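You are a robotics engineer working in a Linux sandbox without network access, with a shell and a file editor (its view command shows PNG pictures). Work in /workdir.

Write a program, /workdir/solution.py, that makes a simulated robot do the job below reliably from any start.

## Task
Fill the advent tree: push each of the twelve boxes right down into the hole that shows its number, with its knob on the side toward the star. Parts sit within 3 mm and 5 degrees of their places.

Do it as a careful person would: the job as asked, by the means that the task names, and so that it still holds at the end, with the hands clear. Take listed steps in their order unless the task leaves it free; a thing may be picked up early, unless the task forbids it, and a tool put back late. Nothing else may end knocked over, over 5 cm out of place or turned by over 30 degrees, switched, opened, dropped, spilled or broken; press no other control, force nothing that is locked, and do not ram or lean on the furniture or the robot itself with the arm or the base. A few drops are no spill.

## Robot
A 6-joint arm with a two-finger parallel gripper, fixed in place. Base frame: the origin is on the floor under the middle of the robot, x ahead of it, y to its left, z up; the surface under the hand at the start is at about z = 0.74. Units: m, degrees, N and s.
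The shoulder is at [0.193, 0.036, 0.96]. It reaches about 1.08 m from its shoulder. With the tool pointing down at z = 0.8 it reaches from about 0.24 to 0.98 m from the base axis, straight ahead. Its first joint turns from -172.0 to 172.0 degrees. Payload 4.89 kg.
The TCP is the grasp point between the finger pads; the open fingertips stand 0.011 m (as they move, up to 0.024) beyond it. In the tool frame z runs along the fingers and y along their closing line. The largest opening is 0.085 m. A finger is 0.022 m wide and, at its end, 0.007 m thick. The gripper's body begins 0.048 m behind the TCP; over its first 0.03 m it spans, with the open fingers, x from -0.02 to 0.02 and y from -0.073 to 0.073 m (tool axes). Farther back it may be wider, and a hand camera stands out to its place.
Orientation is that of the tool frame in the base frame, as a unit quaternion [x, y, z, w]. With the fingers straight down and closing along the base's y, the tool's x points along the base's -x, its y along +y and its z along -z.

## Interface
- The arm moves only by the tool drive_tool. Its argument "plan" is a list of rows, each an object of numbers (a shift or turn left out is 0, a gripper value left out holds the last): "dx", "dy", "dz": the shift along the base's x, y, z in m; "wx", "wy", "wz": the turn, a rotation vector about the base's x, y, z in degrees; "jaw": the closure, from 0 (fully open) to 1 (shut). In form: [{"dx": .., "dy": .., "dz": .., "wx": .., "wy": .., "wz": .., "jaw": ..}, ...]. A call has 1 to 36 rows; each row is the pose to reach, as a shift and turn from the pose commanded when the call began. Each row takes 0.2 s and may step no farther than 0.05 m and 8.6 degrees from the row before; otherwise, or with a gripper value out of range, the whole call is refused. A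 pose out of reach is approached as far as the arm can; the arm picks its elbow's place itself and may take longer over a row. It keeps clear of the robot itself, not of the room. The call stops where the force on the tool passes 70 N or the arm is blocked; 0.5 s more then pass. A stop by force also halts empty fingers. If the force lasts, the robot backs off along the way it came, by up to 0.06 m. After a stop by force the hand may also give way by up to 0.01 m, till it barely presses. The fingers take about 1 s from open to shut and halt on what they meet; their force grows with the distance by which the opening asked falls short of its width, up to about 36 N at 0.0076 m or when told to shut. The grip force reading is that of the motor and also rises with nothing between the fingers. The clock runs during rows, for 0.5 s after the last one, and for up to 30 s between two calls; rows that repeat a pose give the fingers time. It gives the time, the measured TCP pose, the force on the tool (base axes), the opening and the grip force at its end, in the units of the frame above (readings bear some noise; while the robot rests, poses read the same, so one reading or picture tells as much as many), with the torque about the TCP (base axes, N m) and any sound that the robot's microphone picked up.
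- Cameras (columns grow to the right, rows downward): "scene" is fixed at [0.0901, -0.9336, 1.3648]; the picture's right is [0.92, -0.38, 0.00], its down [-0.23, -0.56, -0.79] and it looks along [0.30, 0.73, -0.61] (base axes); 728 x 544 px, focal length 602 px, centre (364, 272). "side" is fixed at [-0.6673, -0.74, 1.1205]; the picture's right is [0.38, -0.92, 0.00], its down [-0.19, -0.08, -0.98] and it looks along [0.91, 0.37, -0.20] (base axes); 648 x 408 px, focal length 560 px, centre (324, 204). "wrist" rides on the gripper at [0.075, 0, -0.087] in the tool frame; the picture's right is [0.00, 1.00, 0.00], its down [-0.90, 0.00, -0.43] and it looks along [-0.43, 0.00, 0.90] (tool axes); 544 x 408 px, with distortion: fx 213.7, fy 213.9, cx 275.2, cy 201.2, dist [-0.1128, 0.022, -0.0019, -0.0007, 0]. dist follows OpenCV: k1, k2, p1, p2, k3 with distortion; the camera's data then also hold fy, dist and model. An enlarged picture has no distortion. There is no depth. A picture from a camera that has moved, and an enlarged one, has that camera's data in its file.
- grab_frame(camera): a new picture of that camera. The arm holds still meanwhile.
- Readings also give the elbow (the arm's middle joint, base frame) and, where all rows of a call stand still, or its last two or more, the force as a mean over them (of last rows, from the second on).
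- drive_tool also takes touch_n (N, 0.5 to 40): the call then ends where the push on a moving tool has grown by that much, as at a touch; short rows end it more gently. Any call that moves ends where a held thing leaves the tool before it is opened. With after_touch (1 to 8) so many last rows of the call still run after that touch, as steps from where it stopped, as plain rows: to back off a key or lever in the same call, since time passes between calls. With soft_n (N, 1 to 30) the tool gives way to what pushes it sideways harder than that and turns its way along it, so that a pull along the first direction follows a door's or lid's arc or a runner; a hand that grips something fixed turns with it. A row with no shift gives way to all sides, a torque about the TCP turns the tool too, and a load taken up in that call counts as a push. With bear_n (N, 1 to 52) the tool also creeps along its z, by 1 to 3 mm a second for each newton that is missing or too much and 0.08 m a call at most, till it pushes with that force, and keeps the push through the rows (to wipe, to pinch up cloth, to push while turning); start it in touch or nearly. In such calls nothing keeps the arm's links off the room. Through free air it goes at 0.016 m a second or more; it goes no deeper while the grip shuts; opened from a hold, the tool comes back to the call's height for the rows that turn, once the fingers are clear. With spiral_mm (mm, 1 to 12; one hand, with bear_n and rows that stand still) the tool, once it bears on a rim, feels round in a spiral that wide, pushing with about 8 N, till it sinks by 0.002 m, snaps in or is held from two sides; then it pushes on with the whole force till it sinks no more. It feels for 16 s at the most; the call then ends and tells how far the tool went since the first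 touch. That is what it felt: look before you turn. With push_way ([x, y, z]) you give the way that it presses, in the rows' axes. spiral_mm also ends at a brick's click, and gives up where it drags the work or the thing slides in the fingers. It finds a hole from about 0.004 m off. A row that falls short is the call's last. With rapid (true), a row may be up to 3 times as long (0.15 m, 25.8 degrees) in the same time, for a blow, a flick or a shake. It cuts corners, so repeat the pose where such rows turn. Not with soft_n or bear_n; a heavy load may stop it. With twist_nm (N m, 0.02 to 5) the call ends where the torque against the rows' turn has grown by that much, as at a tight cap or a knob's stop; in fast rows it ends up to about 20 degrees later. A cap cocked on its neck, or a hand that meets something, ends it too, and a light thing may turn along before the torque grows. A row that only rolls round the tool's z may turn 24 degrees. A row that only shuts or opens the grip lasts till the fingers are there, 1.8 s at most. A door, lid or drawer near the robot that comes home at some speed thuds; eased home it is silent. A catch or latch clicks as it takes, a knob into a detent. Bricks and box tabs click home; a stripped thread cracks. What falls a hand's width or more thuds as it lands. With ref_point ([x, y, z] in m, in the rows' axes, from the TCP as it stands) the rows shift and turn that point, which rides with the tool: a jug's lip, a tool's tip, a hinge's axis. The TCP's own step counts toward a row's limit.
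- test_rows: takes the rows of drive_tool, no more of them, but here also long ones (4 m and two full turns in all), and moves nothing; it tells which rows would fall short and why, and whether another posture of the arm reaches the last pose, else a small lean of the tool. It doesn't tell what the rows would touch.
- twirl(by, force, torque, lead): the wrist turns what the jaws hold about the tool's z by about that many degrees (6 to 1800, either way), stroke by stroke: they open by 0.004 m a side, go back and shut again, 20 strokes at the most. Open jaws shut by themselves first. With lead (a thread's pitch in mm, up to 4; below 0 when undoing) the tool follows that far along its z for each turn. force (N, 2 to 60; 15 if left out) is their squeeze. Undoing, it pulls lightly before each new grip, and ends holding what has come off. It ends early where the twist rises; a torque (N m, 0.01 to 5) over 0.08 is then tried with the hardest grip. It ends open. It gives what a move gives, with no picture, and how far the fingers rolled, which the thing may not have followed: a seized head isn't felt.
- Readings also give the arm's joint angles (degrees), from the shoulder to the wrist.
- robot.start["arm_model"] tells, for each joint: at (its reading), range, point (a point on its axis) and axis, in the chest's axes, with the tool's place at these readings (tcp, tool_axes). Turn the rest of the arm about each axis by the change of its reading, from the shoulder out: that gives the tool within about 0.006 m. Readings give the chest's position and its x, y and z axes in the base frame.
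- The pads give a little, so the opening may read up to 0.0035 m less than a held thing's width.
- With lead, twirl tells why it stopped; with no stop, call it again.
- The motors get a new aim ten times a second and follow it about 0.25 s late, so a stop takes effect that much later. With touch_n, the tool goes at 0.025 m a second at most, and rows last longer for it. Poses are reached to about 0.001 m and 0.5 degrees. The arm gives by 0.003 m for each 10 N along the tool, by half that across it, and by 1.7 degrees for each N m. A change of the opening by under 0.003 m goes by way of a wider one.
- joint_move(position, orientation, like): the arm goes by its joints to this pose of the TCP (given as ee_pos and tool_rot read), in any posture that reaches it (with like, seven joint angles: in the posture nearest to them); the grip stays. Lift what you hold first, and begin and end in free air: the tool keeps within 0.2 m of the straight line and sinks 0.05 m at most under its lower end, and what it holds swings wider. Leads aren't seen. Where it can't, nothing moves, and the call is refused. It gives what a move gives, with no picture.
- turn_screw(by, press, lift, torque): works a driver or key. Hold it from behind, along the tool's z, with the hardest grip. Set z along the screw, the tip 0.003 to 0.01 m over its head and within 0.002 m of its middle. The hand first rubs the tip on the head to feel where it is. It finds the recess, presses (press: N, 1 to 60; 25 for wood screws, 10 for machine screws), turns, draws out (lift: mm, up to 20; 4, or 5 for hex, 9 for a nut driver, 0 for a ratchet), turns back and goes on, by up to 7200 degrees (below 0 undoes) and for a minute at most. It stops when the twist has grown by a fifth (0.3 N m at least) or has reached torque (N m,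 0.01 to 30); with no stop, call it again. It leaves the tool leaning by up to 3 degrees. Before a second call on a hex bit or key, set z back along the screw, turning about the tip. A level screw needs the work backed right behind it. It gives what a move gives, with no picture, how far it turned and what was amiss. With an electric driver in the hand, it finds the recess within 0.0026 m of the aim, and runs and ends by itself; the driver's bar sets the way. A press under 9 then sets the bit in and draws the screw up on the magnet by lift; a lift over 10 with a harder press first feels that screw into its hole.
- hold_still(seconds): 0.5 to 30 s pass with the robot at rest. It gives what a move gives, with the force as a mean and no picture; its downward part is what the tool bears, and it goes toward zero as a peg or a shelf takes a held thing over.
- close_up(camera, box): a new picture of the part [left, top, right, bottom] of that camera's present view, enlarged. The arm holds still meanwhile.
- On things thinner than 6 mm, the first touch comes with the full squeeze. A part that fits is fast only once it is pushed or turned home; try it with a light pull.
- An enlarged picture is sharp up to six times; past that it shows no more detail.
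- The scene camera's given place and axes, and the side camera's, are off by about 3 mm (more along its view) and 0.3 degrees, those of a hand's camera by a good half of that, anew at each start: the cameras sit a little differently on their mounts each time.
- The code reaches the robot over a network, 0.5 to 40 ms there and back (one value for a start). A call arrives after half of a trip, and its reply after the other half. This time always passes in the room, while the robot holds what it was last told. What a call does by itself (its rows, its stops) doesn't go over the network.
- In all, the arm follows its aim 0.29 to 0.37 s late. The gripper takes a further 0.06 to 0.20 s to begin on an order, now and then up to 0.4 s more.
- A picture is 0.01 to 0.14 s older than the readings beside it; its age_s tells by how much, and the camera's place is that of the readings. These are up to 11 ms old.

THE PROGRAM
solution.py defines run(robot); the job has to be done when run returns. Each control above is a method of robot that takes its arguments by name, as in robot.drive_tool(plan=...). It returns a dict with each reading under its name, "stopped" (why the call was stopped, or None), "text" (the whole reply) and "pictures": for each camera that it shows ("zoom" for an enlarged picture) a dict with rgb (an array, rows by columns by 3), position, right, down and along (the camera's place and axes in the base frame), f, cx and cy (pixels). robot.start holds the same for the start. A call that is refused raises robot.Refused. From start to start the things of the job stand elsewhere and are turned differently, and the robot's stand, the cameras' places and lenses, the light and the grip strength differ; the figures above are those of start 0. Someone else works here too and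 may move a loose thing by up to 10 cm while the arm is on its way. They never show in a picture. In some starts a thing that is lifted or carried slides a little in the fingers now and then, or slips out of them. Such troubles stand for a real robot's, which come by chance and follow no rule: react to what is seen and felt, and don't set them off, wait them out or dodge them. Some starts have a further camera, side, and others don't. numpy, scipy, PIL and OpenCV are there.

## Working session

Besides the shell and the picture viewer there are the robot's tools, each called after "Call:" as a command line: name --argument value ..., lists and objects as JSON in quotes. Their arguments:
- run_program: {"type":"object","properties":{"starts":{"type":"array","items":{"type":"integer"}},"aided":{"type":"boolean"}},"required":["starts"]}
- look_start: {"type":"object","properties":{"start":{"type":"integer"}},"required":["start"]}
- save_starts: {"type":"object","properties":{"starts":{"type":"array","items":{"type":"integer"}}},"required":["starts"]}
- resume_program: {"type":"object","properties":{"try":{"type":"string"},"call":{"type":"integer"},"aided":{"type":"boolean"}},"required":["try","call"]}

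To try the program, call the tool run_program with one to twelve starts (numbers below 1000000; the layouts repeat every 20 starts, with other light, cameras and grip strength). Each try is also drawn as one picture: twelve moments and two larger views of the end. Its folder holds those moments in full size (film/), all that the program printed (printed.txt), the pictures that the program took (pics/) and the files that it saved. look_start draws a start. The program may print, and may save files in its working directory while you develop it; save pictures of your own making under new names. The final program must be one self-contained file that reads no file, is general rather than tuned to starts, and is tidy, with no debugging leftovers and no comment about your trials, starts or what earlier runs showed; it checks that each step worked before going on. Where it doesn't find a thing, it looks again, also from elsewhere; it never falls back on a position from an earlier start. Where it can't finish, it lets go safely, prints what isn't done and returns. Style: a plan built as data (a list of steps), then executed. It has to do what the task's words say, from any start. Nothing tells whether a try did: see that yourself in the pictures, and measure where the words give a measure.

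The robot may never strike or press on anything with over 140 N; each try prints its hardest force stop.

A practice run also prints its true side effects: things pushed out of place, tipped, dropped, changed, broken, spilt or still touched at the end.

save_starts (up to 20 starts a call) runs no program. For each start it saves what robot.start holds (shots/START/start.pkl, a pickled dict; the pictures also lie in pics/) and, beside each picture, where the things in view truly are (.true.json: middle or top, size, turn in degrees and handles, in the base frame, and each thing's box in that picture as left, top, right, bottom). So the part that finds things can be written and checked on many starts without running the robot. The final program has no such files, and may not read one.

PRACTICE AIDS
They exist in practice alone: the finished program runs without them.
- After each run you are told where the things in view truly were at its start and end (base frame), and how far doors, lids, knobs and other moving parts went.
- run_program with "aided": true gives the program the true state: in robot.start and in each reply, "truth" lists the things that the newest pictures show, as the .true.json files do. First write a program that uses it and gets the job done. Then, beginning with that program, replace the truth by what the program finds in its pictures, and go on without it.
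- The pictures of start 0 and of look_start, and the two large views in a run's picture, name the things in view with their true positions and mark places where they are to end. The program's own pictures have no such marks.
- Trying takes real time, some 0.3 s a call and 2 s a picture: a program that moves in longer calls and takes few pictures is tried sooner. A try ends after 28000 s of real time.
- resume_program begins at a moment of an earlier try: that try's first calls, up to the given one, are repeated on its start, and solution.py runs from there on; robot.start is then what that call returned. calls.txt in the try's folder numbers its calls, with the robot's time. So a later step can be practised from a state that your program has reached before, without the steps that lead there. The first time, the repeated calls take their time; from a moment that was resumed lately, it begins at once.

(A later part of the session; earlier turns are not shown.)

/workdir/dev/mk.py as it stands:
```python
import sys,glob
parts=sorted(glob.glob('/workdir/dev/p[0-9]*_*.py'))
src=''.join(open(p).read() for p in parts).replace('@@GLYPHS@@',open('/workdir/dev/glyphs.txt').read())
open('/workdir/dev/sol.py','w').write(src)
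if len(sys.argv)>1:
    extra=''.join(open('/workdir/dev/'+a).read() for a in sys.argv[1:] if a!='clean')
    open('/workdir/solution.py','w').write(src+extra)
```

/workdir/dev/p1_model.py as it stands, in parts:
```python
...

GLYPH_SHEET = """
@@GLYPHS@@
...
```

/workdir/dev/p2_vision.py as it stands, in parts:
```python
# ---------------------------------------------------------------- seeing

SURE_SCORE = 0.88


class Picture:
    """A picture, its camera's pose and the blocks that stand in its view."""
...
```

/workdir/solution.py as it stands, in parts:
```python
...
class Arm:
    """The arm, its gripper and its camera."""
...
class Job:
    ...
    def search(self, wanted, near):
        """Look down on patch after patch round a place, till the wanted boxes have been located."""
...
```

```bash
cd /workdir/dev; cat p4_job.py
```

```text
# ---------------------------------------------------------------- the job

class Job:
    """What is known of the tree and the boxes, and the steps that work on them."""

    def __init__(self, robot):
        self.robot, self.arm = robot, Arm(robot)
        self.tree = None
        self.holes = {}         # number: the hole that shows it
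        self.boxes = {}         # number: the box as it was last seen
        self.homes = {}         # number: where the box first stood
        self.located = set()    # loose boxes that are taken to be where they were last seen
        self.astray = set()     # boxes that have fallen or been set aside, and may lie anywhere
        self.seated = set()
        self.tried_grips = []
        self.held = None        # the box in the fingers, with its pose in the tool's frame
        self.inspected = False

    # ---- places

    @property
    def rim_z(self):
        return TABLE_Z + 0.04 if self.tree is None else self.tree[2, 3]

    @property
    def loose_lid_z(self):
        return self.rim_z - TREE_HEIGHT + BOX_HEIGHT

    @property
    def travel_z(self):
        """The tool's height at which a held box clears all knobs, and any box that may lie on the tree."""
        return self.rim_z + (0.13 if self.astray else 0.082)

    def seat(self, number, tree=None):
        """The pose of a box that is right down in its hole."""
        hole = self.holes[number]
        return (self.tree if tree is None else tree) @ frame((hole.x, hole.y, BOX_HEIGHT - HOLE_DEPTH))

    def seated_blocks(self, tree=None, margin=0.3 * MM):
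        return [block for number in self.seated
                for block in box_blocks(self.seat(number, tree), self.holes[number].width, margin)]

    def other_blocks(self, number, margin=0.0):
        """The seated boxes and the loose ones, all but this one."""
        loose = [self.boxes[other] for other in (self.located | self.astray) - {number}]
        return self.seated_blocks(margin=margin) + [block for box in loose
                                                    for block in box_blocks(box.pose, box.width, margin)]

    def alike_blocks(self, number):
        """What shows of the other boxes that have this one's colour."""
        blocks = []
        for other in (self.located | self.seated) - {number}:
            box = self.boxes[other]
            if lit_kinship(box.colour, self.boxes[number].colour) > 0.2:
                body, knob = box_blocks(self.seat(other) if other in self.seated else box.pose, box.width, 2 * MM)
                blocks += [body._replace(low=(*body.low[:2], -2 * MM)) if other in self.seated else body, knob]
        return blocks

    def viewpoint(self, place, height, back=0.0, pitch=0.0):
        """The tool's pose with the camera this high over a place, and this far along its -y."""
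        tool = levelled(place) @ frame(turn=(pitch, 0, 0)) @ HAND_DOWN
        tool[:3, 3] = carry(levelled(place), (0, -back, height)) - tool[:3, :3] @ self.arm.camera[:3, 3]
        if self.holes:
            way = tool[:2, 3] - self.tree[:2, 3]
            tool[:2, 3] -= way * (1 - ROAMING_RADIUS / max(norm(way), ROAMING_RADIUS))
        radius = norm(tool[:2, 3])
        tool[:2, 3] *= np.clip(radius, *VIEW_RADII) / radius
        return self.arm.within_wrist_range(tool)

    def go(self, target, **options):
        stopped = self.arm.move(target, **options)
        if stopped:
            raise Trouble(f"the move was {stopped}")

    def travel(self, target, opening=None, **guard):
        """Go up, across and down to a pose."""
        high = max(self.travel_z, min(self.arm.pose[2, 3], target[2, 3]))
        if self.arm.pose[2, 3] < high - 5 * MM:
            self.go(at_height(self.arm.pose, high), **guard)
        if target[2, 3] < high - 12 * MM:
            self.go(at_height(target, high), **guard)
        self.go(target, opening=opening, **guard)

    def look(self, place, width, length):
        """A picture of a rectangle round a place, in which what the hand holds is known to be in the way."""
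        held = box_blocks(self.arm.pose @ self.held.pose, self.held.width, MM) if self.held else ()
        return self.arm.look(patch(place, width, length), held)

    # ---- the tree

    def view_tree(self, guess, turn=0.0, pitch=0.0):
        """A picture of the whole tree from the side of its foot, or turned and pitched from there."""
        back = 0 if self.held else 0.24 * np.tan(np.radians(22 + pitch))
        self.travel(self.viewpoint(guess @ frame(turn=(0, 0, turn)), 0.24, back, pitch))
        return self.look(guess, 0.22, 0.24)

    def tree_guesses(self):
        """Rough poses of the tree: from the cameras as they stand, then from places round about."""
        middle = np.r_[self.arm.pose[:2, 3], self.rim_z]
        if self.tree is not None:
            self.travel(self.viewpoint(self.tree, 0.32))
        for camera in ("wrist", "scene"):
            yield spot_tree(self.arm.glance(camera), middle, 1.2)
        bearing = np.degrees(np.arctan2(middle[1], middle[0]))
        for turn in (0, 30, -30, 60, -60):
            place = frame(turn=(0, 0, bearing + turn - 90)) @ frame((0, 0.62, self.rim_z))
            self.travel(self.viewpoint(place, 0.36, 0.1))
            yield spot_tree(self.arm.glance("wrist"), place[:3, 3], 0.8)

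    def find_tree(self):
        for guess in self.tree_guesses():
            if guess.support > 0.4:
                picture = self.view_tree(guess.pose)
                rough = spot_tree(picture, guess.pose[:3, 3], 0.3).pose
                fit = fit_tree(picture, rough, self.seated_blocks(rough), level=bool(self.holes))
                if fit.support > 0.5 and lean(fit.pose) < 3:
                    self.tree = at_height(levelled(fit.pose), self.rim_z if self.holes else fit.pose[2, 3])
                    return
        raise Trouble("no picture shows the tree")

    def calibrate(self):
        """Find how the hand's camera really sits, from views of the tree from several sides."""
        views = []
        for turn, pitch in ((0, 16), (60, 0), (0, -14), (-60, 0), (0, 0)):
            picture = self.view_tree(self.tree, turn, pitch)
            fit = fit_tree(picture, self.tree, level=False)
            if fit.support < 0.5:
                self.find_tree()
                raise Trouble("the tree was not where it had been seen")
            views.append((picture.given, inv(picture.pose) @ fit.pose))

        def misfit(x):
            mount, tree = frame(x[:3], x[3:6]), frame(x[6:9], (0, 0, x[9])) @ self.tree
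            gaps = [inv(tree) @ given @ mount @ seen for given, seen in views]
            return np.concatenate([np.r_[gap[:3, 3] / (0.2 * MM), turn_of(gap) / 0.06] for gap in gaps]
                                  + [x[:3] / (3 * MM), x[3:6] / 0.3])

        best = least_squares(misfit, np.zeros(10), x_scale=[MM] * 3 + [0.1] * 3 + [MM] * 3 + [0.1])
        if abs(best.fun[:-6]).max() > 6:
            raise Trouble("the views of the tree do not agree")
        self.arm.mount = frame(best.x[:3], best.x[3:6])
        self.tree = frame(best.x[6:9], (0, 0, best.x[9])) @ self.tree

    def follow_tree(self, picture):
        """The tree as this picture shows it, or None; it is loose, so every look corrects its place."""
        fit = fit_tree(picture, self.tree, self.seated_blocks())
        if fit.support < 0.45:
            return None
        self.tree = at_height(levelled(fit.pose), self.rim_z)
        return fit.pose

    def survey(self, place, height, back, length):
        """A picture across the tree round a place, and the tree's pose as it shows there."""
        self.travel(self.viewpoint(place, height, back))
        picture = self.look(place, 0.22, length)
        tree = self.follow_tree(picture)
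        if tree is None:
            self.find_tree()
            raise Trouble("the tree was not where it had been seen")
        return picture, tree

    def read_holes(self):
        scores = np.zeros((len(HOLES), len(NUMBERS)))
        for height, back in ((0.24, 0.1), (0.28, 0.04), (0.3, 0.14)):
            picture, tree = self.survey(self.tree, height, back, 0.24)
            scores = np.maximum(scores, [read_floor(picture, tree, hole) for hole in HOLES])
            places, numbers = linear_sum_assignment(-scores)
            if scores[places, numbers].min() > 0.65:
                self.holes = {NUMBERS[number]: HOLES[place] for place, number in zip(places, numbers)}
                return
        raise Trouble("the numbers in the holes cannot be read")

    # ---- finding boxes

    def note(self, boxes):
        """Take in sightings; a doubtful one counts only for a box that stands and has no better one."""
        for box in boxes:
            number = box.number
            better = number not in self.located or box.score > self.boxes[number].score
            if number in self.seated or box.width != self.holes[number].width:
                continue
            if box.score > SURE_SCORE or (better and lean(box.pose) < 20):
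                self.boxes[number] = box
                self.located.add(number)
                self.homes.setdefault(number, box.pose[:3, 3])

    def search(self, wanted, near):
        """Look down on patch after patch round a place, till the wanted boxes have been located."""
        middle = frame(np.r_[near[:2, 3], self.loose_lid_z], (0, 0, heading(self.tree)))
        studied = []
        for lattice, back in ((middle, 0.0), (middle @ frame((0.085, 0.055, 0)), 0.08)):
            for column, row in spiral(2):
                if self.located.issuperset(wanted):
                    return
                place = lattice @ frame((0.17 * column, 0.11 * row, 0))
                self.travel(self.viewpoint(place, 0.28, back))
                picture = self.look(place, 0.24, 0.18)
                seen = find_boxes(picture, self.loose_lid_z)
                self.note(seen)
                for number in (set(wanted) & set(self.boxes)) - self.located:
                    spots = colour_spots(picture, raised(place, 0.01), self.boxes[number].colour,
                                         self.alike_blocks(number))
                    for spot in [box.pose[:3, 3] for box in seen if box.number == number] + list(spots):
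                        if (number not in self.located and norm(spot - self.tree[:3, 3]) < ROAMING_RADIUS
                                and all(norm(spot - old) > 0.03 for old in studied)):
                            studied.append(spot)
                            self.study(number, spot)
        if not self.located.issuperset(wanted):
            raise Hopeless(f"no picture shows the boxes {sorted(set(wanted) - self.located)}")

    def study(self, number, spot):
        """Look at a spot from above and from four sides, for this box's lid or else its shape."""
        place, pictures = frame(spot, (0, 0, heading(self.tree))), []
        for turn, back in ((0, 0.0), (0, 0.17), (90, 0.17), (180, 0.17), (270, 0.17)):
            self.travel(self.viewpoint(place @ frame(turn=(0, 0, turn)), 0.24, back), FULL_OPENING)
            pictures.append(self.look(place, 0.15, 0.15))
            self.note(find_boxes(pictures[-1], self.loose_lid_z))
            if number in self.located:
                return
        blocks = self.other_blocks(number, 2 * MM) + tree_blocks(self.tree)
        if box := fit_fallen(pictures, self.boxes[number], spot, self.alike_blocks(number), blocks):
            self.boxes[number] = box
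            self.located.add(number)

    def find_all_boxes(self):
        self.search(NUMBERS, self.tree)

    # ---- taking a box and setting it down

    def knob_grip(self, box):
        return self.arm.within_wrist_range(box.pose @ KNOB_GRIP)

    def room_for_hand(self, tool, opening, blocks):
        near = [block for block in blocks if clearance(tool[None, :3, 3], [block]) < 0.16]
        return clearance(carry(tool, hand_points(opening)), near)

    def knob_is_free(self, box):
        grip, blocks = self.knob_grip(box), self.other_blocks(box.number) + tree_blocks(self.tree)
        return (tilt(grip) < GREATEST_TILT and self.room_for_hand(grip, KNOB_OPENING, blocks) > -3 * MM
                and self.arm.reaches(grip))

    def approach(self, box):
        """Bring the open hand over a box's knob; the box as seen from there, or None if it has moved."""
        self.travel(self.knob_grip(box) @ frame((0, 0, -0.052)), KNOB_OPENING)
        picture = self.look(box.pose, box.width + 0.04, BOX_LENGTH + 0.03)
        seen = refit_box(picture, box, [box.pose], 4 * MM)
        if seen and np.less(apart(box.pose, seen.pose), (8 * MM, 10)).all():
            return seen
        self.note([seen] if seen else find_boxes(picture, box.pose[2, 3]))
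        return None

    def take(self, box, grip, span):
        """Feel the way to a grip, and shut the fingers on a part of the box that is this wide."""
        self.inspected = False
        for _ in range(2):
            if apart(self.arm.pose, grip)[0] > 1.2 * MM:
                self.arm.move(grip, pace=0.005, touch_n=5)
        if apart(self.arm.pose, grip)[0] > 3 * MM:
            raise Trouble("the fingers do not get round the box")
        self.arm.set_opening(0)
        if abs(self.arm.gap + MM - span) > 3 * MM + span / 8:
            raise Trouble(f"the fingers shut to {self.arm.gap / MM:.0f} mm, not to {span / MM:.0f} mm")
        self.held = box._replace(pose=inv(self.arm.pose) @ box.pose)

    def first_in_reach(self, options, what):
        """The best of the options, (merit, tool's pose, ...), whose pose the arm reaches."""
        for option in sorted(options, key=lambda option: -option[0])[:60]:
            if self.arm.reaches(option[1]):
                return option[1:]
        raise Trouble(f"there is no {what} within reach")

    def merit(self, box, grip, room):
        """How good a grip on a fallen box is: roomy, untried, sure of its hold and able to right the box."""
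        tool = box.pose @ grip.pose
        tried = sum(np.less(apart(tool, old), (15 * MM, 25)).all() for old in self.tried_grips)
        unsure = box.score == 0 and grip.span == 2 * KNOB_RADIUS
        left_leaning = max(0, tilt(grip.pose) - GREATEST_TILT)
        return (grip.merit + 12 * min(room / MM, 3) - 100 * (room < 0) - 60 * tried - 40 * unsure
                - left_leaning - tilt(tool) / 3 - abs(self.arm.spin_to(tool)) / 100)

    def stand_up(self, box):
        """Take a box that lies over or is hemmed in wherever there is room, and stand it in the open."""
        blocks = self.other_blocks(box.number) + box_blocks(box.pose, box.width) + tree_blocks(self.tree)[1:]
        floor = min(self.rim_z - TREE_HEIGHT, points_in(box_blocks(box.pose, box.width))[:, 2].min())
        blocks.append(Block(frame((0, 0, floor)), (-2, -2, -1), (2, 2, 0)))
        options = []
        for grip in side_grips(box.width):
            tool = box.pose @ grip.pose
            if tilt(tool) < GREATEST_TILT:
                room = self.room_for_hand(tool, grip.span + 0.013, blocks)
                if room > -2.5 * MM:
                    options.append((self.merit(box, grip, room), tool, grip.span))
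        tool, span = self.first_in_reach(options, "free grip on the fallen box")
        self.tried_grips.append(tool)
        self.travel(tool @ frame((0, 0, -0.06)), span + 0.013, touch_n=10)
        self.take(box, tool, span)
        self.carry_to_free_spot()
        self.set_down()

    def carry_to_free_spot(self):
        """Hold the box just over a free spot among the boxes' first places, as upright as can be."""
        self.astray.add(self.held.number)
        hand = inv(self.held.pose)
        axis = np.cross(hand[:3, 2], (0, 0, -1))
        posture = frame(turn=axis / max(norm(axis), 1e-9) * max(0, tilt(hand) - GREATEST_TILT))
        posture = posture @ frame((0, 0, BOX_HEIGHT / 2))
        body = points_in(box_blocks(posture, self.held.width))
        z = self.rim_z - TREE_HEIGHT - body[:, 2].min()
        blocks = self.other_blocks(self.held.number) + tree_blocks(self.tree)[1:]
        spots = [np.r_[(first + second)[:2] / 2, z] for first, second in pairs(self.homes.values(), 2)]
        options = []
        for spot in sorted(spots, key=lambda spot: -min(clearance(spot[None], blocks), 0.07))[:25]:
            for turn in range(0, 360, 30):
                place = frame(spot, (0, 0, turn))
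                tool = place @ posture @ hand
                room = min(clearance(carry(place, body), blocks),
                           self.room_for_hand(tool, round(self.arm.gap + 0.016, 3), blocks))
                outward = norm((carry(tool, (0.03, 0, -0.15)) - self.tree[:3, 3])[:2])
                if room > 0:
                    options.append((min(room, 0.025) - outward / 10 - abs(self.arm.spin_to(tool)) / 1e5, tool))
        tool, = self.first_in_reach(options, "free spot for the box")
        self.travel(raised(tool, 0.012), touch_n=10)

    def set_down(self):
        """Lower the held box till it touches, and let it go."""
        box = self.arm.pose @ self.held.pose
        drop = points_in(box_blocks(box, self.held.width))[:, 2].min() - TABLE_Z + 5 * MM
        self.arm.move(raised(self.arm.pose, -drop), pace=0.004, touch_n=4)
        self.let_go()

    def let_go(self):
        """Open the fingers a little if they are shut, and raise the hand."""
        if self.held:
            self.boxes[self.held.number] = self.held._replace(pose=self.arm.pose @ self.held.pose)
            self.held = None
        if self.arm.squeezing:
            self.arm.set_opening(max(self.arm.gap + 0.015, KNOB_OPENING))
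        self.arm.move(at_height(self.arm.pose, max(self.travel_z, self.arm.pose[2, 3] + 0.02)), pace=0.02)

    def holding(self):
        return self.held is not None and self.arm.gap > 6 * MM

    def make_safe(self):
        """After trouble: set down what is still held, open the hand and raise it."""
        if self.held:
            self.astray.add(self.held.number)
            self.arm.set_opening(0)
        if self.holding():
            try:
                self.carry_to_free_spot()
            except Trouble as trouble:
                print(f"setting box {self.held.number} aside: {trouble}")
                self.arm.set_opening(0)
        if self.holding():
            self.set_down()
        else:
            self.let_go()

    # ---- putting a box into its hole

    def pick(self, number):
        for _ in range(6):
            self.search([number], self.boxes[number].pose if number in self.boxes else self.tree)
            self.located.remove(number)
            box = self.boxes[number]
            if not self.knob_is_free(box):
                self.stand_up(box)
            elif box := self.approach(box):
                self.take(box, self.knob_grip(box), 2 * KNOB_RADIUS)
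                self.see_held()
                self.astray.discard(number)
                return
        raise Trouble("the box does not stand still within reach")

    def see_held(self):
        """Measure how the box sits in the fingers, and give its pose as it hangs now."""
        if not self.holding():
            raise Trouble(f"the fingers hold no knob (opening {self.arm.gap / MM:.1f} mm)")
        guess = self.arm.pose @ self.held.pose
        picture = self.arm.look(patch(guess @ frame((0, -0.004, 0)), self.held.width + 0.016, 0.052))
        slid = [guess @ frame((0, KNOB_Y, -drop * MM), (tip, 0, turn)) @ frame((0, -KNOB_Y, 0))
                for drop, turn, tip in product((0, 5), (0, 10, -10, 22, -22), (0, 12, -12))]
        box = refit_box(picture, self.held, slid, 3 * MM)
        if box is None:
            raise Trouble("the box cannot be made out in the fingers")
        self.held = box._replace(pose=inv(self.arm.pose) @ box.pose)
        if tilt(self.held.pose) > 20:
            raise Trouble("the box hangs askew in the fingers")
        return box.pose

    def see_hole(self, number):
        """The poses of the held box and of its seat as seen from here; the latter may be None."""
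        box = self.see_held()
        tree = self.follow_tree(self.look(self.seat(number) @ frame((0, -0.02, 0)), 0.15, 0.11))
        return box, None if tree is None else self.seat(number, tree)

    def line_up(self, number):
        """Hold the box just over its hole, square to it."""
        corners = patch(frame((0, 0, -BOX_HEIGHT)), self.held.width, BOX_LENGTH)
        self.travel(at_height(self.seat(number) @ inv(self.held.pose), self.travel_z))
        touches = 0
        for attempt in range(8):
            box, seat = self.see_hole(number)
            if seat is None:
                self.find_tree()
                self.travel(at_height(self.seat(number) @ inv(self.held.pose), self.travel_z))
                continue
            target = raised(seat, HOLE_DEPTH + 4 * MM)
            offset = abs(carry(inv(target) @ box, corners) - corners)[:, :2].max()
            if np.less((*apart(target, box), offset), (2.5 * MM, 0.8, (0.6 + 0.1 * attempt) * MM)).all():
                return
            if offset > 8 * MM:
                target = raised(seat, HOLE_DEPTH + 0.026)
            if self.arm.move(target @ inv(self.held.pose), pace=0.005, touch_n=6):
                touches += 1
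                if touches > 2 and self.holding():
                    raise Hopeless("something is in the way over the hole")
        raise Trouble("the box does not line up with its hole")

    def push_home(self, number):
        for _ in range(4):
            self.line_up(number)
            self.arm.move(raised(self.arm.pose, -HOLE_DEPTH - 0.012), pace=0.004, touch_n=8)
            box, seat = self.see_hole(number)
            if seat is not None and (inv(seat) @ box)[2, 3] < 0.8 * MM:
                return
        raise Trouble("the box does not go down into its hole")

    def fill_hole(self, number):
        if number not in self.seated:
            self.pick(number)
            self.push_home(number)
            self.let_go()
            self.seated.add(number)

    def inspect(self):
        """See for every box that it shows its hole's number and sits right down in it."""
        if self.inspected:
            return
        good = set()
        for row in sorted({hole.y for hole in HOLES}):
            picture, tree = self.survey(self.tree @ frame((0, row, 0)), 0.22, 0.06, 0.11)
            for number in (number for number in self.boxes if self.holes[number].y == row):
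                seat = self.seat(number, tree)
                box = refit_box(picture, self.boxes[number], [seat], 2 * MM)
                if box and np.less(apart(seat, box.pose), (2 * MM, 3)).all():
                    good.add(number)
        self.astray = (self.astray | self.seated) - good
        self.seated, self.located, self.inspected = good, self.located - good, True

    def withdraw(self):
        self.travel(self.viewpoint(self.tree, 0.3, 0.1), FULL_OPENING)


# ---------------------------------------------------------------- the plan

Step = namedtuple("Step", "title action arguments tries vital", defaults=((), 3, False))


def build_plan():
    fill = [Step(f"put box {number} into its hole", Job.fill_hole, (number,), 6) for number in NUMBERS]
    check = Step("check every box", Job.inspect)
    return [Step("find the tree", Job.find_tree, vital=True),
            Step("calibrate the hand's camera", Job.calibrate, vital=True),
            Step("read the numbers in the holes", Job.read_holes, vital=True),
            Step("find the boxes", Job.find_all_boxes),
            *[*fill, check] * 3,
            Step("withdraw the hand", Job.withdraw)]


def execute(job, step):
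    """Try a step till it works; after each failed try the hand is left empty and clear."""
    for _ in range(step.tries):
        try:
            step.action(job, *step.arguments)
            return True
        except (Trouble, job.robot.Refused, ValueError, cv2.error) as trouble:
            print(f"{step.title}: {trouble}")
            job.make_safe()
            if isinstance(trouble, Hopeless):
                break
    return False


def run(robot):
    job = Job(robot)
    for step in build_plan():
        if not execute(job, step) and step.vital:
            break
    missing = [number for number in NUMBERS if number not in job.seated]
    if missing:
        print(f"Not done: the boxes {missing} were not seen to sit in their holes.")
    elif not job.inspected:
        print("All twelve boxes went into their holes, but the last check could not be made.")
    else:
        print("Done: all twelve boxes sit right down in their holes.")
```

```bash
cd /workdir; for r in runs/012_*; do echo "== $r"; grep "^put box\|^check\|^setting\|^find\|^calib\|^read" $r/printed.txt | grep -v INDUCED; done; cat dev/trace.py
```

```text
== runs/012_start20
== runs/012_start22
put box 1 into its hole: the fingers shut to 0 mm, not to 12 mm
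put box 8 into its hole: the move was stopped in row 10: the held thing left the tool; the commanded pose is now the measured one
== runs/012_start24
put box 3 into its hole: the move was stopped in row 9: the held thing left the tool; the commanded pose is now the measured one
put box 8 into its hole: the move was stopped in row 20: the held thing left the tool; the commanded pose is now the measured one
put box 9 into its hole: the move was stopped in row 2: the held thing left the tool; the commanded pose is now the measured one
== runs/012_start28
== runs/012_start41
== runs/012_start43
put box 4 into its hole: the move was stopped in row 15: the held thing left the tool; the commanded pose is now the measured one
put box 7 into its hole: the move was stopped in row 4: the force on the tool changed by as much as was asked; the commanded pose now lies on the row's line, as far along as the tool got
setting box 7 aside: the move was stopped in row 5: the force on the tool changed by as much as was asked; the commanded pose now lies on the row's line, as far along as the tool got
== runs/012_start45
put box 5 into its hole: the move was stopped in row 8: the held thing left the tool; the commanded pose is now the measured one
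put box 8 into its hole: the move was stopped in row 11: the held thing left the tool; the commanded pose is now the measured one
put box 9 into its hole: the fingers shut to 0 mm, not to 12 mm
== runs/012_start46
put box 1 into its hole: the move was stopped in row 18: the held thing left the tool; the commanded pose is now the measured one
put box 2 into its hole: the fingers shut to 0 mm, not to 12 mm
put box 8 into its hole: the move was stopped in row 4: the held thing left the tool; the commanded pose is now the measured one


# ==== development tracing ====
import pickle, time, traceback
np.set_printoptions(suppress=True, linewidth=200, precision=2)
_LOG = []
_EV = []
def _s(M): return str(np.r_[M[:3,3]*1000, turn_of(M)])
def _n(): return '#%d' % (len(_LOG)-1)
class _Rec:
    def __init__(s, r): s.r = r; s.start = r.start; s.Refused = r.Refused; _LOG.append(('start', {}, s._strip(r.start)))
    def _strip(s, rep):
        rep = dict(rep)
        if rep.get('pictures'):
            rep['pictures'] = {c: dict(p, rgb=None) for c, p in rep['pictures'].items()}
        return rep
    def __getattr__(s, name):
        def call(**k):
            rep = getattr(s.r, name)(**k); _LOG.append((name, k, s._strip(rep)))
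            for p in (rep.get('pictures') or {}).values(): p['call'] = len(_LOG)-1
            if 'ee_pos' in rep:
                tail = [l for l in rep['text'][rep['text'].find('chest axes'):].split('\n')[1:] if l != rep['stopped'] and 'truth' not in l[:8] and 'stops so far' not in l]
                tail += [l for l in rep['text'].split('\n') if 'sound' in l or 'hear' in l]
                if rep['stopped'] or tail or abs(np.array(rep['force'])).max() > 4:
                    why = (rep['stopped'] or '').split(';')[0].replace('the force on the tool changed by as much as was asked', 'TOUCH')
                    print('   %s t=%s' % (_n(), rep['t']), why, [t[:150] for t in tail] or '', 'F', rep['force'], 'gap', rep['finger_gap'], rep['ee_pos'])
            return rep
        return call
def _wrap(cls, name, after):
    if not hasattr(cls, name): return
    f = getattr(cls, name)
    def g(self, *a, **k):
        r = f(self, *a, **k); after(self, r, *a); return r
    setattr(cls, name, g)
_t0 = time.time()
def _pic(p, r, data, mount=np.eye(4), blocks=()):
    p.call = data.get('call', 0); _EV.append(('pic', p.call, mount, [tuple(b) for b in blocks]))
_wrap(Picture, '__init__', _pic)
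_wrap(Job, 'find_tree', lambda j, r: print(_n(), 'tree', _s(j.tree)))
_wrap(Job, 'calibrate', lambda j, r: print(_n(), 'mount', _s(j.arm.mount), 'tree', _s(j.tree)))
_wrap(Job, 'read_holes', lambda j, r: print(_n(), 'holes', [HOLES.index(j.holes[n])+1 for n in NUMBERS]))
_wrap(Job, 'note', lambda j, r, bs: bs and print('  ', _n(), 'saw', ' '.join('%d:%s l%.0f h%.0f s%.2f' % (b.number, (b.pose[:3,3]*1000).round(), lean(b.pose), heading(b.pose), b.score) for b in bs)))
_wrap(Job, 'pick', lambda j, r, n: j.held and print(_n(), 'picked', n, 't', j.arm.reading['t'], 'real %.0f' % (time.time()-_t0), 'q6', j.arm.reading['joint angles'][-1], 'gap', j.arm.gap, 'hand', _s(KNOB_GRIP @ j.held.pose)))
_wrap(Job, 'see_hole', lambda j, r, n: print('  ', _n(), 'rel', None if r[1] is None else _s(inv(r[1]) @ r[0]), 'hand', _s(KNOB_GRIP @ j.held.pose), 's%.2f' % j.held.score, 'tree', (j.tree[:2,3]*1000).round(1), '%.2f' % heading(j.tree), 'sup %.2f' % _sup[0]))
_wrap(Job, 'study', lambda j, r, n, spot: print(_n(), 'studied', n, (spot*1000).round(), n in j.located, 'l%.0f' % lean(j.boxes[n].pose), (carry(j.boxes[n].pose, (0, 0, -0.007))*1000).round(), 's%.2f' % j.boxes[n].score))
_wrap(Job, 'first_in_reach', lambda j, r, o, what: print(_n(), what, len(o), 'best %.3f' % max(x[0] for x in o), 'chosen %.3f' % [x[0] for x in o if x[1] is r[0]][0], (r[0][:3,3]*1000).round(), 'z', r[0][:3,2], 'x', r[0][:3,0], r[1:]))
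_wrap(Job, 'take', lambda j, r, box, grip, span: (tilt(j.held.pose) > 3 or span > 0.02) and print(_n(), 'took', span, j.arm.gap, 'phi %.0f' % tilt(j.held.pose)))
_wrap(Job, 'set_down', lambda j, r: print(_n(), 'set down'))
_fb = fit_body
def fit_body(*a):
    r = _fb(*a); print(_n(), 'shape q %.2f' % r.support); return r
_wrap(Job, 'inspect', lambda j, r: print(_n(), 'seated', sorted(j.seated)))
_sup = [0]
_ft = fit_tree
def fit_tree(picture, guess, blocks=(), *a, **k):
    r = _ft(picture, guess, blocks, *a, **k); _sup[0] = r.support
    _EV.append(('tree', picture.call, guess, [tuple(b) for b in blocks], a, k, tuple(r))); return r
_run = run
def run(robot):
    try:
        _run(_Rec(robot))
    except Exception:
        traceback.print_exc(); print(traceback.format_exc())
    finally:
        print('real %.0f s' % (time.time()-_t0))
        pickle.dump((_LOG, _EV), open('log.pkl', 'wb'))
```

```bash
cd /workdir/dev; python3 mk.py clean; python3 - <<'E'
import ast,re,collections
src=open('/workdir/solution.py').read()
t=ast.parse(src)
defs=[]
for n in ast.walk(t):
    if isinstance(n,(ast.FunctionDef,ast.ClassDef)): defs.append(n.name)
for n in t.body:
    if isinstance(n,ast.Assign):
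        for x in ast.walk(n.targets[0]):
            if isinstance(x,ast.Name): defs.append(x.id)
    if isinstance(n,(ast.Import,ast.ImportFrom)):
        for a in n.names: defs.append(a.asname or a.name)
use=collections.Counter()
for n in ast.walk(t):
    if isinstance(n,ast.Name) and isinstance(n.ctx,ast.Load): use[n.id]+=1
    if isinstance(n,ast.Attribute) and isinstance(n.ctx,ast.Load): use[n.attr]+=1
print('unused',[d for d in defs if not use[d]])
print('dups',[d for d,c in collections.Counter(defs).items() if c>1])
# attributes stored but never read
print('attr',{n.attr for n in ast.walk(t) if isinstance(n,ast.Attribute) and isinstance(n.ctx,ast.Store) and not use[n.attr]})
# unused locals/args
for f in ast.walk(t):
    if isinstance(f,ast.FunctionDef):
        st={x.id for x in ast.walk(f) if isinstance(x,ast.Name) and isinstance(x.ctx,ast.Store)}|{a.arg for a in f.args.args}
        ld={x.id for x in ast.walk(f) if isinstance(x,ast.Name) and isinstance(x.ctx,ast.Load)}
        if st-ld-{'_','self'}: print(f.name, st-ld)
L=src.split('\n')
print(len(L),'lines; long:',[(i+1,len(l)) for i,l in enumerate(L) if len(l)>120])
print([ (i+1,l) for i,l in enumerate(L) if re.search(r'\b(start|starts|trial|run|runs|earlier|debug|truth|open\()\b',l) and ('#' in l or '"""' in l)])
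E
cat glyphs.txt
```

```text
unused ['run', '__init__', '__init__', '__init__', '__init__']
dups ['__init__', 'look']
attr set()
1413 lines; long: []
[]
..+####+..  ...+##+...  ..+####+..  ..+####+..  .....###..
.+######..  .+####+...  .+######+.  .+######+.  ....+###..
.##+..##+.  .##+##+...  .##+..###.  .##+..##+.  ...+####..
+##...+##.  .+..##+...  .++...+##.  ..+...+#+.  ...##+##..
+##...+##.  ....##+...  ......##+.  ......##+.  ..+#+.##..
+##...+##.  ....##+...  .....###..  ...+###+..  .+##..##..
+##...+##.  ....##+...  ....###+..  ...+####..  .##...##..
+##...+##.  ....##+...  ..+###....  ......+##.  +#++.+##+.
+##...+##.  ....##+...  .+##+.....  .++...+##.  ##########
.##+..##+.  ....##+...  .###......  +##+..+##.  ++++++##++
.+######..  .########+  +########.  .+######+.  .....+##..
..+####...  .########+  +########.  ..+####+..  ......##..

.#######+.  ...++##+..  +########.  ..+####+..  ..+###+...
.#######+.  ..######+.  +########.  .+######+.  .+######..
.##+......  .+##..##+.  ......+#+.  .##+..+##.  .##+..##+.
.##+......  .##+......  .....+##..  .##+..+##.  .##...+##.
.##+###+..  .##.+++...  .....##+..  .+##..##+.  .##...+##.
.#######+.  +#######+.  ....+##...  ..+####+..  .##+..###.
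.+++..###.  +###..###.  ....##+...  .+##++##+.  .+#######.
......+##+  +##+..+##.  ...+##....  .##+..+##.  ..+++++##.
..+...+##+  .##+..+##.  ...##+....  +##...+##+  ......+##.
+##+..###.  .###..+##.  ...##.....  +##+..+##.  .+#+..##+.
.#######+.  ..######+.  ..+##.....  .###+###+.  .+######..
..+####+..  ..+####+..  ..+##.....  ..+####+..  ..+###+...
```

```bash
cd /workdir/dev; ls ../shots; python3 - <<'E'
import re
def sub(path, old, new):
    s=open(path).read(); assert s.count(old)==1,(path,old,s.count(old)); open(path,'w').write(s.replace(old,new))
sub('p2_vision.py','''# ---------------------------------------------------------------- seeing

SURE_SCORE = 0.88


class Picture''','''# ---------------------------------------------------------------- seeing

class Picture''')
sub('p1_model.py','''GLYPH_SHEET = """''','''SURE_SCORE = 0.88           # a sighting of a box that scores higher needs no second look

# The printed digits, from 0 to 9.
GLYPH_SHEET = """''')
sub('p4_job.py','''        self.robot, self.arm = robot, Arm(robot)
        self.tree = None
''','''        self.arm = Arm(robot)
        self.faults = (Trouble, robot.Refused, ValueError, cv2.error)
        self.tree = None
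''')
sub('p4_job.py','''            except Trouble as trouble:
                print(f"setting box''','''            except self.faults as trouble:
                print(f"setting box''')
sub('p4_job.py','except (Trouble, job.robot.Refused, ValueError, cv2.error) as trouble','except job.faults as trouble')
E
grep -n "self.robot\|job.robot" p4_job.py x3.py trace.py; python3 mk.py trace.py; python3 -c "import ast;ast.parse(open('/workdir/solution.py').read())"; sed -n 15,42p ../solution.py
```

```text
0
1
2
3
4
5
6
7
8
9
x3.py:12:        rng = np.random.default_rng(int(abs(job.robot.start['ee_pos'][0]) * 1e4) + n)
x3.py:19:        arm.set_opening(KNOB_OPENING); job.robot.hold_still(seconds=1)
x3.py:22:        _dropped.add(-n); rng = np.random.default_rng(int(abs(job.robot.start['ee_pos'][0]) * 1e4) + n)
from scipy.optimize import least_squares, linear_sum_assignment
from scipy.spatial.transform import Rotation

MM = 0.001
NUMBERS = range(1, 13)

# The tree: the widths of the boxes that its rows take, from the star down.
ROWS = ((56,), (44, 44), (34, 56, 34), (56, 34, 34, 56), (44, 44))
WALL, PLAY, HOLE_DEPTH, TREE_HEIGHT = 4 * MM, 1 * MM, 26 * MM, 32 * MM
STAR_SIZE = 36 * MM
BOX_LENGTH, BOX_HEIGHT = 38 * MM, 28 * MM
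KNOB_Y, KNOB_RADIUS, KNOB_HEIGHT = 9.5 * MM, 6 * MM, 14 * MM
TABLE_Z = 0.74

# The hand and the arm.
FINGERTIP, FULL_OPENING, KNOB_OPENING = 24 * MM, 85 * MM, 27 * MM
WRIST_BEHIND_TCP, WRIST_RANGE, GREATEST_TILT = 0.242, 165.0, 35.0
VIEW_RADII = (0.38, 0.84)   # how near to its base, and how far from it, the hand goes to look
ROAMING_RADIUS = 0.42       # how far from the tree it goes to look

SURE_SCORE = 0.88           # a sighting of a box that scores higher needs no second look

# The printed digits, from 0 to 9.
GLYPH_SHEET = """
..+####+..  ...+##+...  ..+####+..  ..+####+..  .....###..
.+######..  .+####+...  .+######+.  .+######+.  ....+###..
.##+..##+.  .##+##+...  .##+..###.  .##+..##+.  ...+####..
+##...+##.  .+..##+...  .++...+##.  ..+...+#+.  ...##+##..
```

```bash
cd /workdir/dev; sed -i 's/job\.robot/job.arm.robot/g' x3.py
```

```text
(no output)
```

Call:
run_program --starts '[60,61,62,63,64,65,66,67,68,69]' --aided true

```text
start 60: the program ran to its end; ended at 507 s after 424 calls; force stops 0; side effects: none; picture: runs/013_start60/film.png
truly, at the start (base frame, m): day one box middle [0.497, -0.51, 0.77], turned -60.0 degrees; day two box middle [0.684, 0.012, 0.77], turned 102.0 degrees; day three box middle [0.282, -0.51, 0.77], turned -154.0 degrees; day four box middle [0.578, -0.049, 0.77], turned 51.0 degrees; day five box middle [0.841, -0.184, 0.77], turned -56.0 degrees; day six box middle [0.435, -0.424, 0.77], turned 147.0 degrees; day seven box middle [0.72, -0.175, 0.77], turned 104.0 degrees; day eight box middle [0.342, -0.605, 0.77], turned -18.0 degrees; day nine box middle [0.759, -0.098, 0.77], turned -1.0 degrees; day ten box middle [0.281, -0.327, 0.77], turned 152.0 degrees; day eleven box middle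 [0.794, -0.285, 0.77], turned 151.0 degrees; day twelve box middle [0.388, -0.37, 0.77], turned -113.0 degrees; blue t-shirt middle [0.459, -0.826, 0.778]; grey shirt tray middle [0.453, -0.827, 0.765], turned -135.0 degrees
truly, at the end (base frame, m): day one box middle [0.585, -0.364, 0.776], turned -135.0 degrees; day two box middle [0.572, -0.317, 0.776], turned -135.0 degrees; day three box middle [0.537, -0.351, 0.776], turned -135.0 degrees; day four box middle [0.559, -0.268, 0.776], turned -135.0 degrees; day five box middle [0.524, -0.303, 0.776], turned -135.0 degrees; day six box middle [0.489, -0.339, 0.776], turned -135.0 degrees; day seven box middle [0.542, -0.224, 0.776], turned -135.0 degrees; day eight box middle [0.507, -0.259, 0.776], turned -135.0 degrees; day nine box middle [0.48, -0.288, 0.776], turned -135.0 degrees; day ten box middle [0.445, -0.323, 0.776], turned -135.0 degrees; day eleven box middle [0.481, -0.225, 0.776], turned -135.0 degrees; day twelve box middle [0.446, -0.261, 0.776], turned -135.0 degrees; advent tree middle [0.536, -0.316, 0.765], turned -135.0 degrees; advent project board middle [0.53, -0.311, 0.744], turned -135.0 degrees
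-134.48 sup 0.93
   #361 t=458.9 stopped in row 5: TOUCH  F [0.5, 0.7, -0.4] gap 0.0113 [0.4872, -0.2332, 0.8316]
   #363 rel [ 0.11 -0.3  23.81 -0.2  -0.38 -0.15] hand [ 0.53 -1.07  0.99 -0.19 -0.13  0.  ] s0.98 tree [ 523.6 -304.1] -134.52 sup 0.86
   #367 rel [-0.07  0.08 55.2   0.25 -0.14 -0.21] hand [ 0.26 -1.27  1.18 -0.12 -0.16 -0.  ] s0.98 tree [ 523.6 -303.7] -134.46 sup 0.81
   #370 rel [-0.62  0.83 30.33 -0.02  0.25 -0.2 ] hand [ 0.22 -0.9   1.19 -0.13 -0.15  0.01] s0.98 tree [ 523.8 -303.9] -134.46 sup 0.99
   #373 rel [ 0.05  0.08 30.31 -0.05  0.33  0.25] hand [ 0.41 -0.93  0.79 -0.14 -0.08 -0.1 ] s0.98 tree [ 523.6 -304.1] -134.40 sup 0.96
   #374 t=466.1 stopped in row 4: TOUCH  F [0.7, -0.3, -0.5] gap 0.0113 [0.4879, -0.2339, 0.832]
   #376 rel [-0.38  0.51 24.21 -0.16  0.08  0.06] hand [ 0.23 -1.37  1.08 -0.26 -0.33 -0.17] s0.98 tree [ 523.7 -304. ] -134.43 sup 0.89
   #380 rel [-0.24  0.81 54.97  0.21  0.11 -0.38] hand [ 0.36 -1.05  1.18 -0.25 -0.31 -0.18] s0.98 tree [ 523.7 -304. ] -134.47 sup 0.81
   #383 rel [ 0.05 -0.28 29.87  0.16  0.12  0.13] hand [ 0.54 -0.94  1.39 -0.31 -0.3  -0.29] s0.98 tree [ 523.5 -304. ] -134.46 sup 0.98
   #384 t=473.3 stopped in row 10: TOUCH  F [-0.1, 0.3, 1.1] gap 0.0113 [0.4874, -0.2334, 0.8074]
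   #386 rel [-0.48  0.21 -0.1  -0.13  0.05  0.12] hand [-0.04 -1.09  1.46 -0.53 -0.22 -0.28] s0.98 tree [ 523.8 -303.9] -134.45 sup 0.93
#395 picked 12 t 484.6 real 661 q6 -41.0 gap 0.011 hand [ 0.03  0.04  0.92 -0.13  0.16  0.1 ]
   #399 rel [-0.   -2.46 52.4  -0.22 -0.2   0.29] hand [-0.04 -0.3   0.65 -0.26  0.18  0.12] s0.98 tree [ 523.8 -303.4] -134.47 sup 0.87
   #402 rel [-1.12  0.68 31.17  0.11  0.16 -0.29] hand [ 0.32 -0.13  0.5  -0.16  0.18  0.09] s0.98 tree [ 523.7 -303.5] -134.39 sup 0.81
   #405 rel [ 1.39 -0.02 30.33  0.05 -0.53  0.24] hand [ 0.33 -0.11  0.58 -0.12  0.14  0.12] s0.98 tree [ 523.7 -303.5] -134.42 sup 0.83
   #408 rel [-0.44  0.32 29.06  0.11  0.14 -0.29] hand [ 0.38 -0.    0.42 -0.17  0.16  0.08] s0.98 tree [ 523.6 -303.5] -134.40 sup 0.86
   #409 t=495.2 stopped in row 10: TOUCH  F [0.9, 0.7, 1.4] gap 0.011 [0.4527, -0.2665, 0.808]
   #411 rel [-0.29  0.14 -0.18 -0.15  0.11 -0.07] hand [ 0.22  0.22  0.81 -0.53  0.1   0.15] s0.98 tree [ 524.2 -303.2] -134.56 sup 0.70
#423 seated [1, 2, 3, 4, 5, 6, 7, 8, 9, 10, 11, 12]
#423 seated [1, 2, 3, 4, 5, 6, 7, 8, 9, 10, 11, 12]
#423 seated [1, 2, 3, 4, 5, 6, 7, 8, 9, 10, 11, 12]
Done: all twelve boxes sit right down in their holes.
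real 688 s

start 61: the program ran to its end; ended at 648 s after 505 calls; force stops 0; side effects: none; picture: runs/013_start61/film.png
truly, at the start (base frame, m): day one box middle [0.455, -0.6, 0.77], turned 5.0 degrees; day two box middle [0.648, -0.023, 0.77], turned -124.0 degrees; day three box middle [0.297, -0.544, 0.77], turned -43.0 degrees; day four box middle [0.659, -0.14, 0.77], turned 77.0 degrees; day five box middle [0.829, -0.201, 0.77], turned -90.0 degrees; day six box middle [0.402, -0.489, 0.77], turned 114.0 degrees; day seven box middle [0.677, -0.25, 0.77], turned -13.0 degrees; day eight box middle [0.366, -0.676, 0.77], turned 139.0 degrees; day nine box middle [0.776, -0.13, 0.77], turned -121.0 degrees; day ten box middle [0.165, -0.419, 0.767], turned -117.0 degrees; day eleven box middle [0.743, -0.354, 0.767], turned -46.0 degrees; day twelve box middle [0.284, -0.373, 0.77], turned 95.0 degrees; advent tree middle [0.5, -0.352, 0.765], turned -135.0 degrees; advent project board middle [0.495, -0.346, 0.744], turned -135.0 degrees
truly, at the end (base frame, m): day one box middle [0.547, -0.398, 0.776], turned -134.0 degrees; day two box middle [0.534, -0.351, 0.776], turned -134.0 degrees; day three box middle [0.499, -0.385, 0.776], turned -134.0 degrees; day four box middle [0.521, -0.302, 0.776], turned -135.0 degrees; day five box middle [0.486, -0.338, 0.776], turned -134.0 degrees; day six box middle [0.451, -0.374, 0.776], turned -134.0 degrees; day seven box middle [0.504, -0.258, 0.776], turned -134.0 degrees; day eight box middle [0.469, -0.294, 0.776], turned -134.0 degrees; day nine box middle [0.441, -0.321, 0.776], turned -134.0 degrees; day ten box middle [0.406, -0.358, 0.776], turned -134.0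 degrees; day eleven box middle [0.441, -0.26, 0.776], turned -134.0 degrees; day twelve box middle [0.407, -0.296, 0.776], turned -134.0 degrees; advent tree middle [0.498, -0.35, 0.765], turned -134.0 degrees; advent project board middle [0.495, -0.346, 0.744], turned -135.0 degrees
 -0.15] s0.98 tree [ 486.2 -337.3] -134.15 sup 0.97
   #438 rel [ 0.54  0.24 30.29  0.05 -0.1  -0.11] hand [-0.3  -0.45 -0.03 -0.19 -0.08 -0.14] s0.98 tree [ 485.9 -337.4] -134.19 sup 0.78
   #439 t=582.3 stopped in row 10: TOUCH  F [0.2, -0.2, 0.8] gap 0.0114 [0.4128, -0.3643, 0.8086]
   #441 rel [ 0.43 -0.36 -0.25 -0.04  0.02 -0.12] hand [-0.32 -0.24  0.05 -0.28  0.06 -0.17] s0.98 tree [ 485.9 -337.5] -134.20 sup 0.93
#451 picked 11 t 595.6 real 806 q6 -83.5 gap 0.0111 hand [-0.25  0.24  0.59 -0.22 -0.98 -0.09]
   #455 rel [-0.92 -1.11 55.52 -0.25 -0.07 -0.02] hand [-0.06 -0.89  0.82 -0.32 -0.83 -0.15] s0.98 tree [ 485.7 -337.7] -134.28 sup 0.98
   #458 rel [ 0.94 -1.1  29.52  0.15  0.19  0.05] hand [-0.45 -0.59  0.84 -0.26 -0.96 -0.11] s0.98 tree [ 485.9 -337.7] -134.31 sup 0.95
   #461 rel [ 0.52 -0.19 30.46  0.12  0.24  0.06] hand [-0.3  -0.92  0.72 -0.28 -0.93 -0.11] s0.98 tree [ 485.7 -337.7] -134.32 sup 0.80
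   #462 t=606.9 stopped in row 10: TOUCH  F [-0.4, -0.4, 0.7] gap 0.0111 [0.4476, -0.2674, 0.8078]
   #464 rel [ 0.16 -0.34 -0.16 -0.04  0.08  0.02] hand [-0.12 -0.56  0.79 -0.26 -0.62 -0.17] s0.98 tree [ 485.6 -337.8] -134.25 sup 0.96
#472 picked 12 t 618.8 real 831 q6 97.6 gap 0.0111 hand [ 0.83  0.9   1.15 -0.3   0.66 -0.55]
   #476 rel [-1.32 -1.19 56.35  0.34 -0.21  0.1 ] hand [-0.46  0.42  1.07 -0.42  0.73 -0.54] s0.97 tree [ 486.  -337.5] -134.22 sup 0.98
   #479 rel [-0.5  -0.21 30.19 -0.42  0.02  0.08] hand [-0.54  0.47  0.8  -0.43  0.65 -0.64] s0.97 tree [ 485.9 -337.6] -134.26 sup 0.83
   #480 t=628.3 stopped in row 4: TOUCH  F [-1.9, -1.6, -0.2] gap 0.0111 [0.4144, -0.3011, 0.8322]
   #482 rel [-0.22  0.48 24.42 -0.45 -0.11  0.14] hand [-0.35  0.76  1.15 -0.37  0.56 -0.5 ] s0.97 tree [ 486.2 -337.4] -134.33 sup 0.97
   #486 rel [-1.76 -0.35 55.03  0.08  0.23 -0.36] hand [-0.37  0.26  1.06 -0.46  0.64 -0.65] s0.97 tree [ 485.9 -337.5] -134.33 sup 0.98
   #489 rel [-0.15  0.36 29.34  0.22 -0.28  0.15] hand [-0.57  0.55  1.04 -0.35  0.49 -0.6 ] s0.97 tree [ 486.2 -337.3] -134.33 sup 0.72
   #490 t=635.6 stopped in row 10: TOUCH  F [0.3, -0.2, 2.9] gap 0.0111 [0.4136, -0.3011, 0.8077]
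   #492 rel [ 0.06 -0.03 -0.13  0.03 -0.14  0.12] hand [-0.35  0.55  1.27 -0.69  0.72 -0.61] s0.97 tree [ 486.  -337.7] -134.31 sup 0.94
#504 seated [1, 2, 3, 4, 5, 6, 7, 8, 9, 10, 11, 12]
#504 seated [1, 2, 3, 4, 5, 6, 7, 8, 9, 10, 11, 12]
#504 seated [1, 2, 3, 4, 5, 6, 7, 8, 9, 10, 11, 12]
Done: all twelve boxes sit right down in their holes.
real 867 s

start 62: the program ran to its end; ended at 452 s after 365 calls; force stops 0; side effects: none; picture: runs/013_start62/film.png
truly, at the start (base frame, m): day one box middle [0.516, -0.581, 0.77], turned 15.0 degrees; day two box middle [0.658, -0.097, 0.77], turned 2.0 degrees; day three box middle [0.351, -0.674, 0.77], turned 47.0 degrees; day four box middle [0.641, -0.247, 0.77], turned -154.0 degrees; day five box middle [0.82, -0.345, 0.77], turned -38.0 degrees; day six box middle [0.445, -0.623, 0.77], turned -71.0 degrees; day seven box middle [0.699, -0.279, 0.77], turned 56.0 degrees; day eight box middle [0.495, -0.711, 0.77], turned 126.0 degrees; day nine box middle [0.747, -0.191, 0.77], turned -98.0 degrees; day ten box middle [0.262, -0.621, 0.77], turned 65.0 degrees; day eleven box middle [0.787, -0.416, 0.77], turned 21.0 degrees; day twelve box middle [0.315, -0.46, 0.77], turned 58.0 degrees
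truly, at the end (base frame, m): day one box middle [0.62, -0.47, 0.776], turned -135.0 degrees; day two box middle [0.607, -0.422, 0.776], turned -135.0 degrees; day three box middle [0.572, -0.457, 0.776], turned -134.0 degrees; day four box middle [0.594, -0.374, 0.776], turned -135.0 degrees; day five box middle [0.559, -0.409, 0.776], turned -135.0 degrees; day six box middle [0.524, -0.444, 0.776], turned -135.0 degrees; day seven box middle [0.578, -0.33, 0.776], turned -135.0 degrees; day eight box middle [0.543, -0.366, 0.776], turned -135.0 degrees; day nine box middle [0.515, -0.393, 0.776], turned -135.0 degrees; day ten box middle [0.48, -0.429, 0.776], turned -135.0 degrees; day eleven box middle [0.515, -0.332, 0.776], turned -135.0 degrees; day twelve box middle [0.481, -0.367, 0.776], turned -135.0 degrees; advent tree middle [0.571, -0.422, 0.765], turned -135.0 degrees; advent project board middle [0.566, -0.417, 0.744], turned -135.0 degrees
22  0.26 -1.13]
   #296 rel [-1.82 -0.3  53.85 -0.1   0.12 -0.09] hand [-1.47 -0.05 -0.14 -0.18  0.33 -1.3 ] s0.98 tree [ 559.4 -408.4] -134.89 sup 0.97
   #299 rel [ 0.71 -0.25 30.64 -0.11  0.12 -0.19] hand [-0.95 -0.28 -0.14 -0.18  0.35 -1.23] s0.98 tree [ 559.3 -408.4] -134.84 sup 0.93
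   #302 rel [-0.12 -0.91 30.12  0.24 -0.09  0.21] hand [-0.83 -0.25 -0.17 -0.18  0.35 -1.18] s0.98 tree [ 559.1 -408.5] -134.82 sup 0.94
   #305 rel [-0.23  0.07 30.28  0.29 -0.09  0.19] hand [-1.15  0.27 -0.05 -0.11  0.24 -1.22] s0.98 tree [ 559.6 -408.5] -134.84 sup 0.90
   #306 t=388.0 stopped in row 10: TOUCH  F [0.5, 0.6, 0.6] gap 0.0112 [0.487, -0.435, 0.8092]
   #308 rel [-0.38  0.48 -0.21  0.02 -0.01 -0.11] hand [-1.03  0.05 -0.12 -0.26  0.4  -1.2 ] s0.98 tree [ 559.7 -408.6] -134.62 sup 0.95
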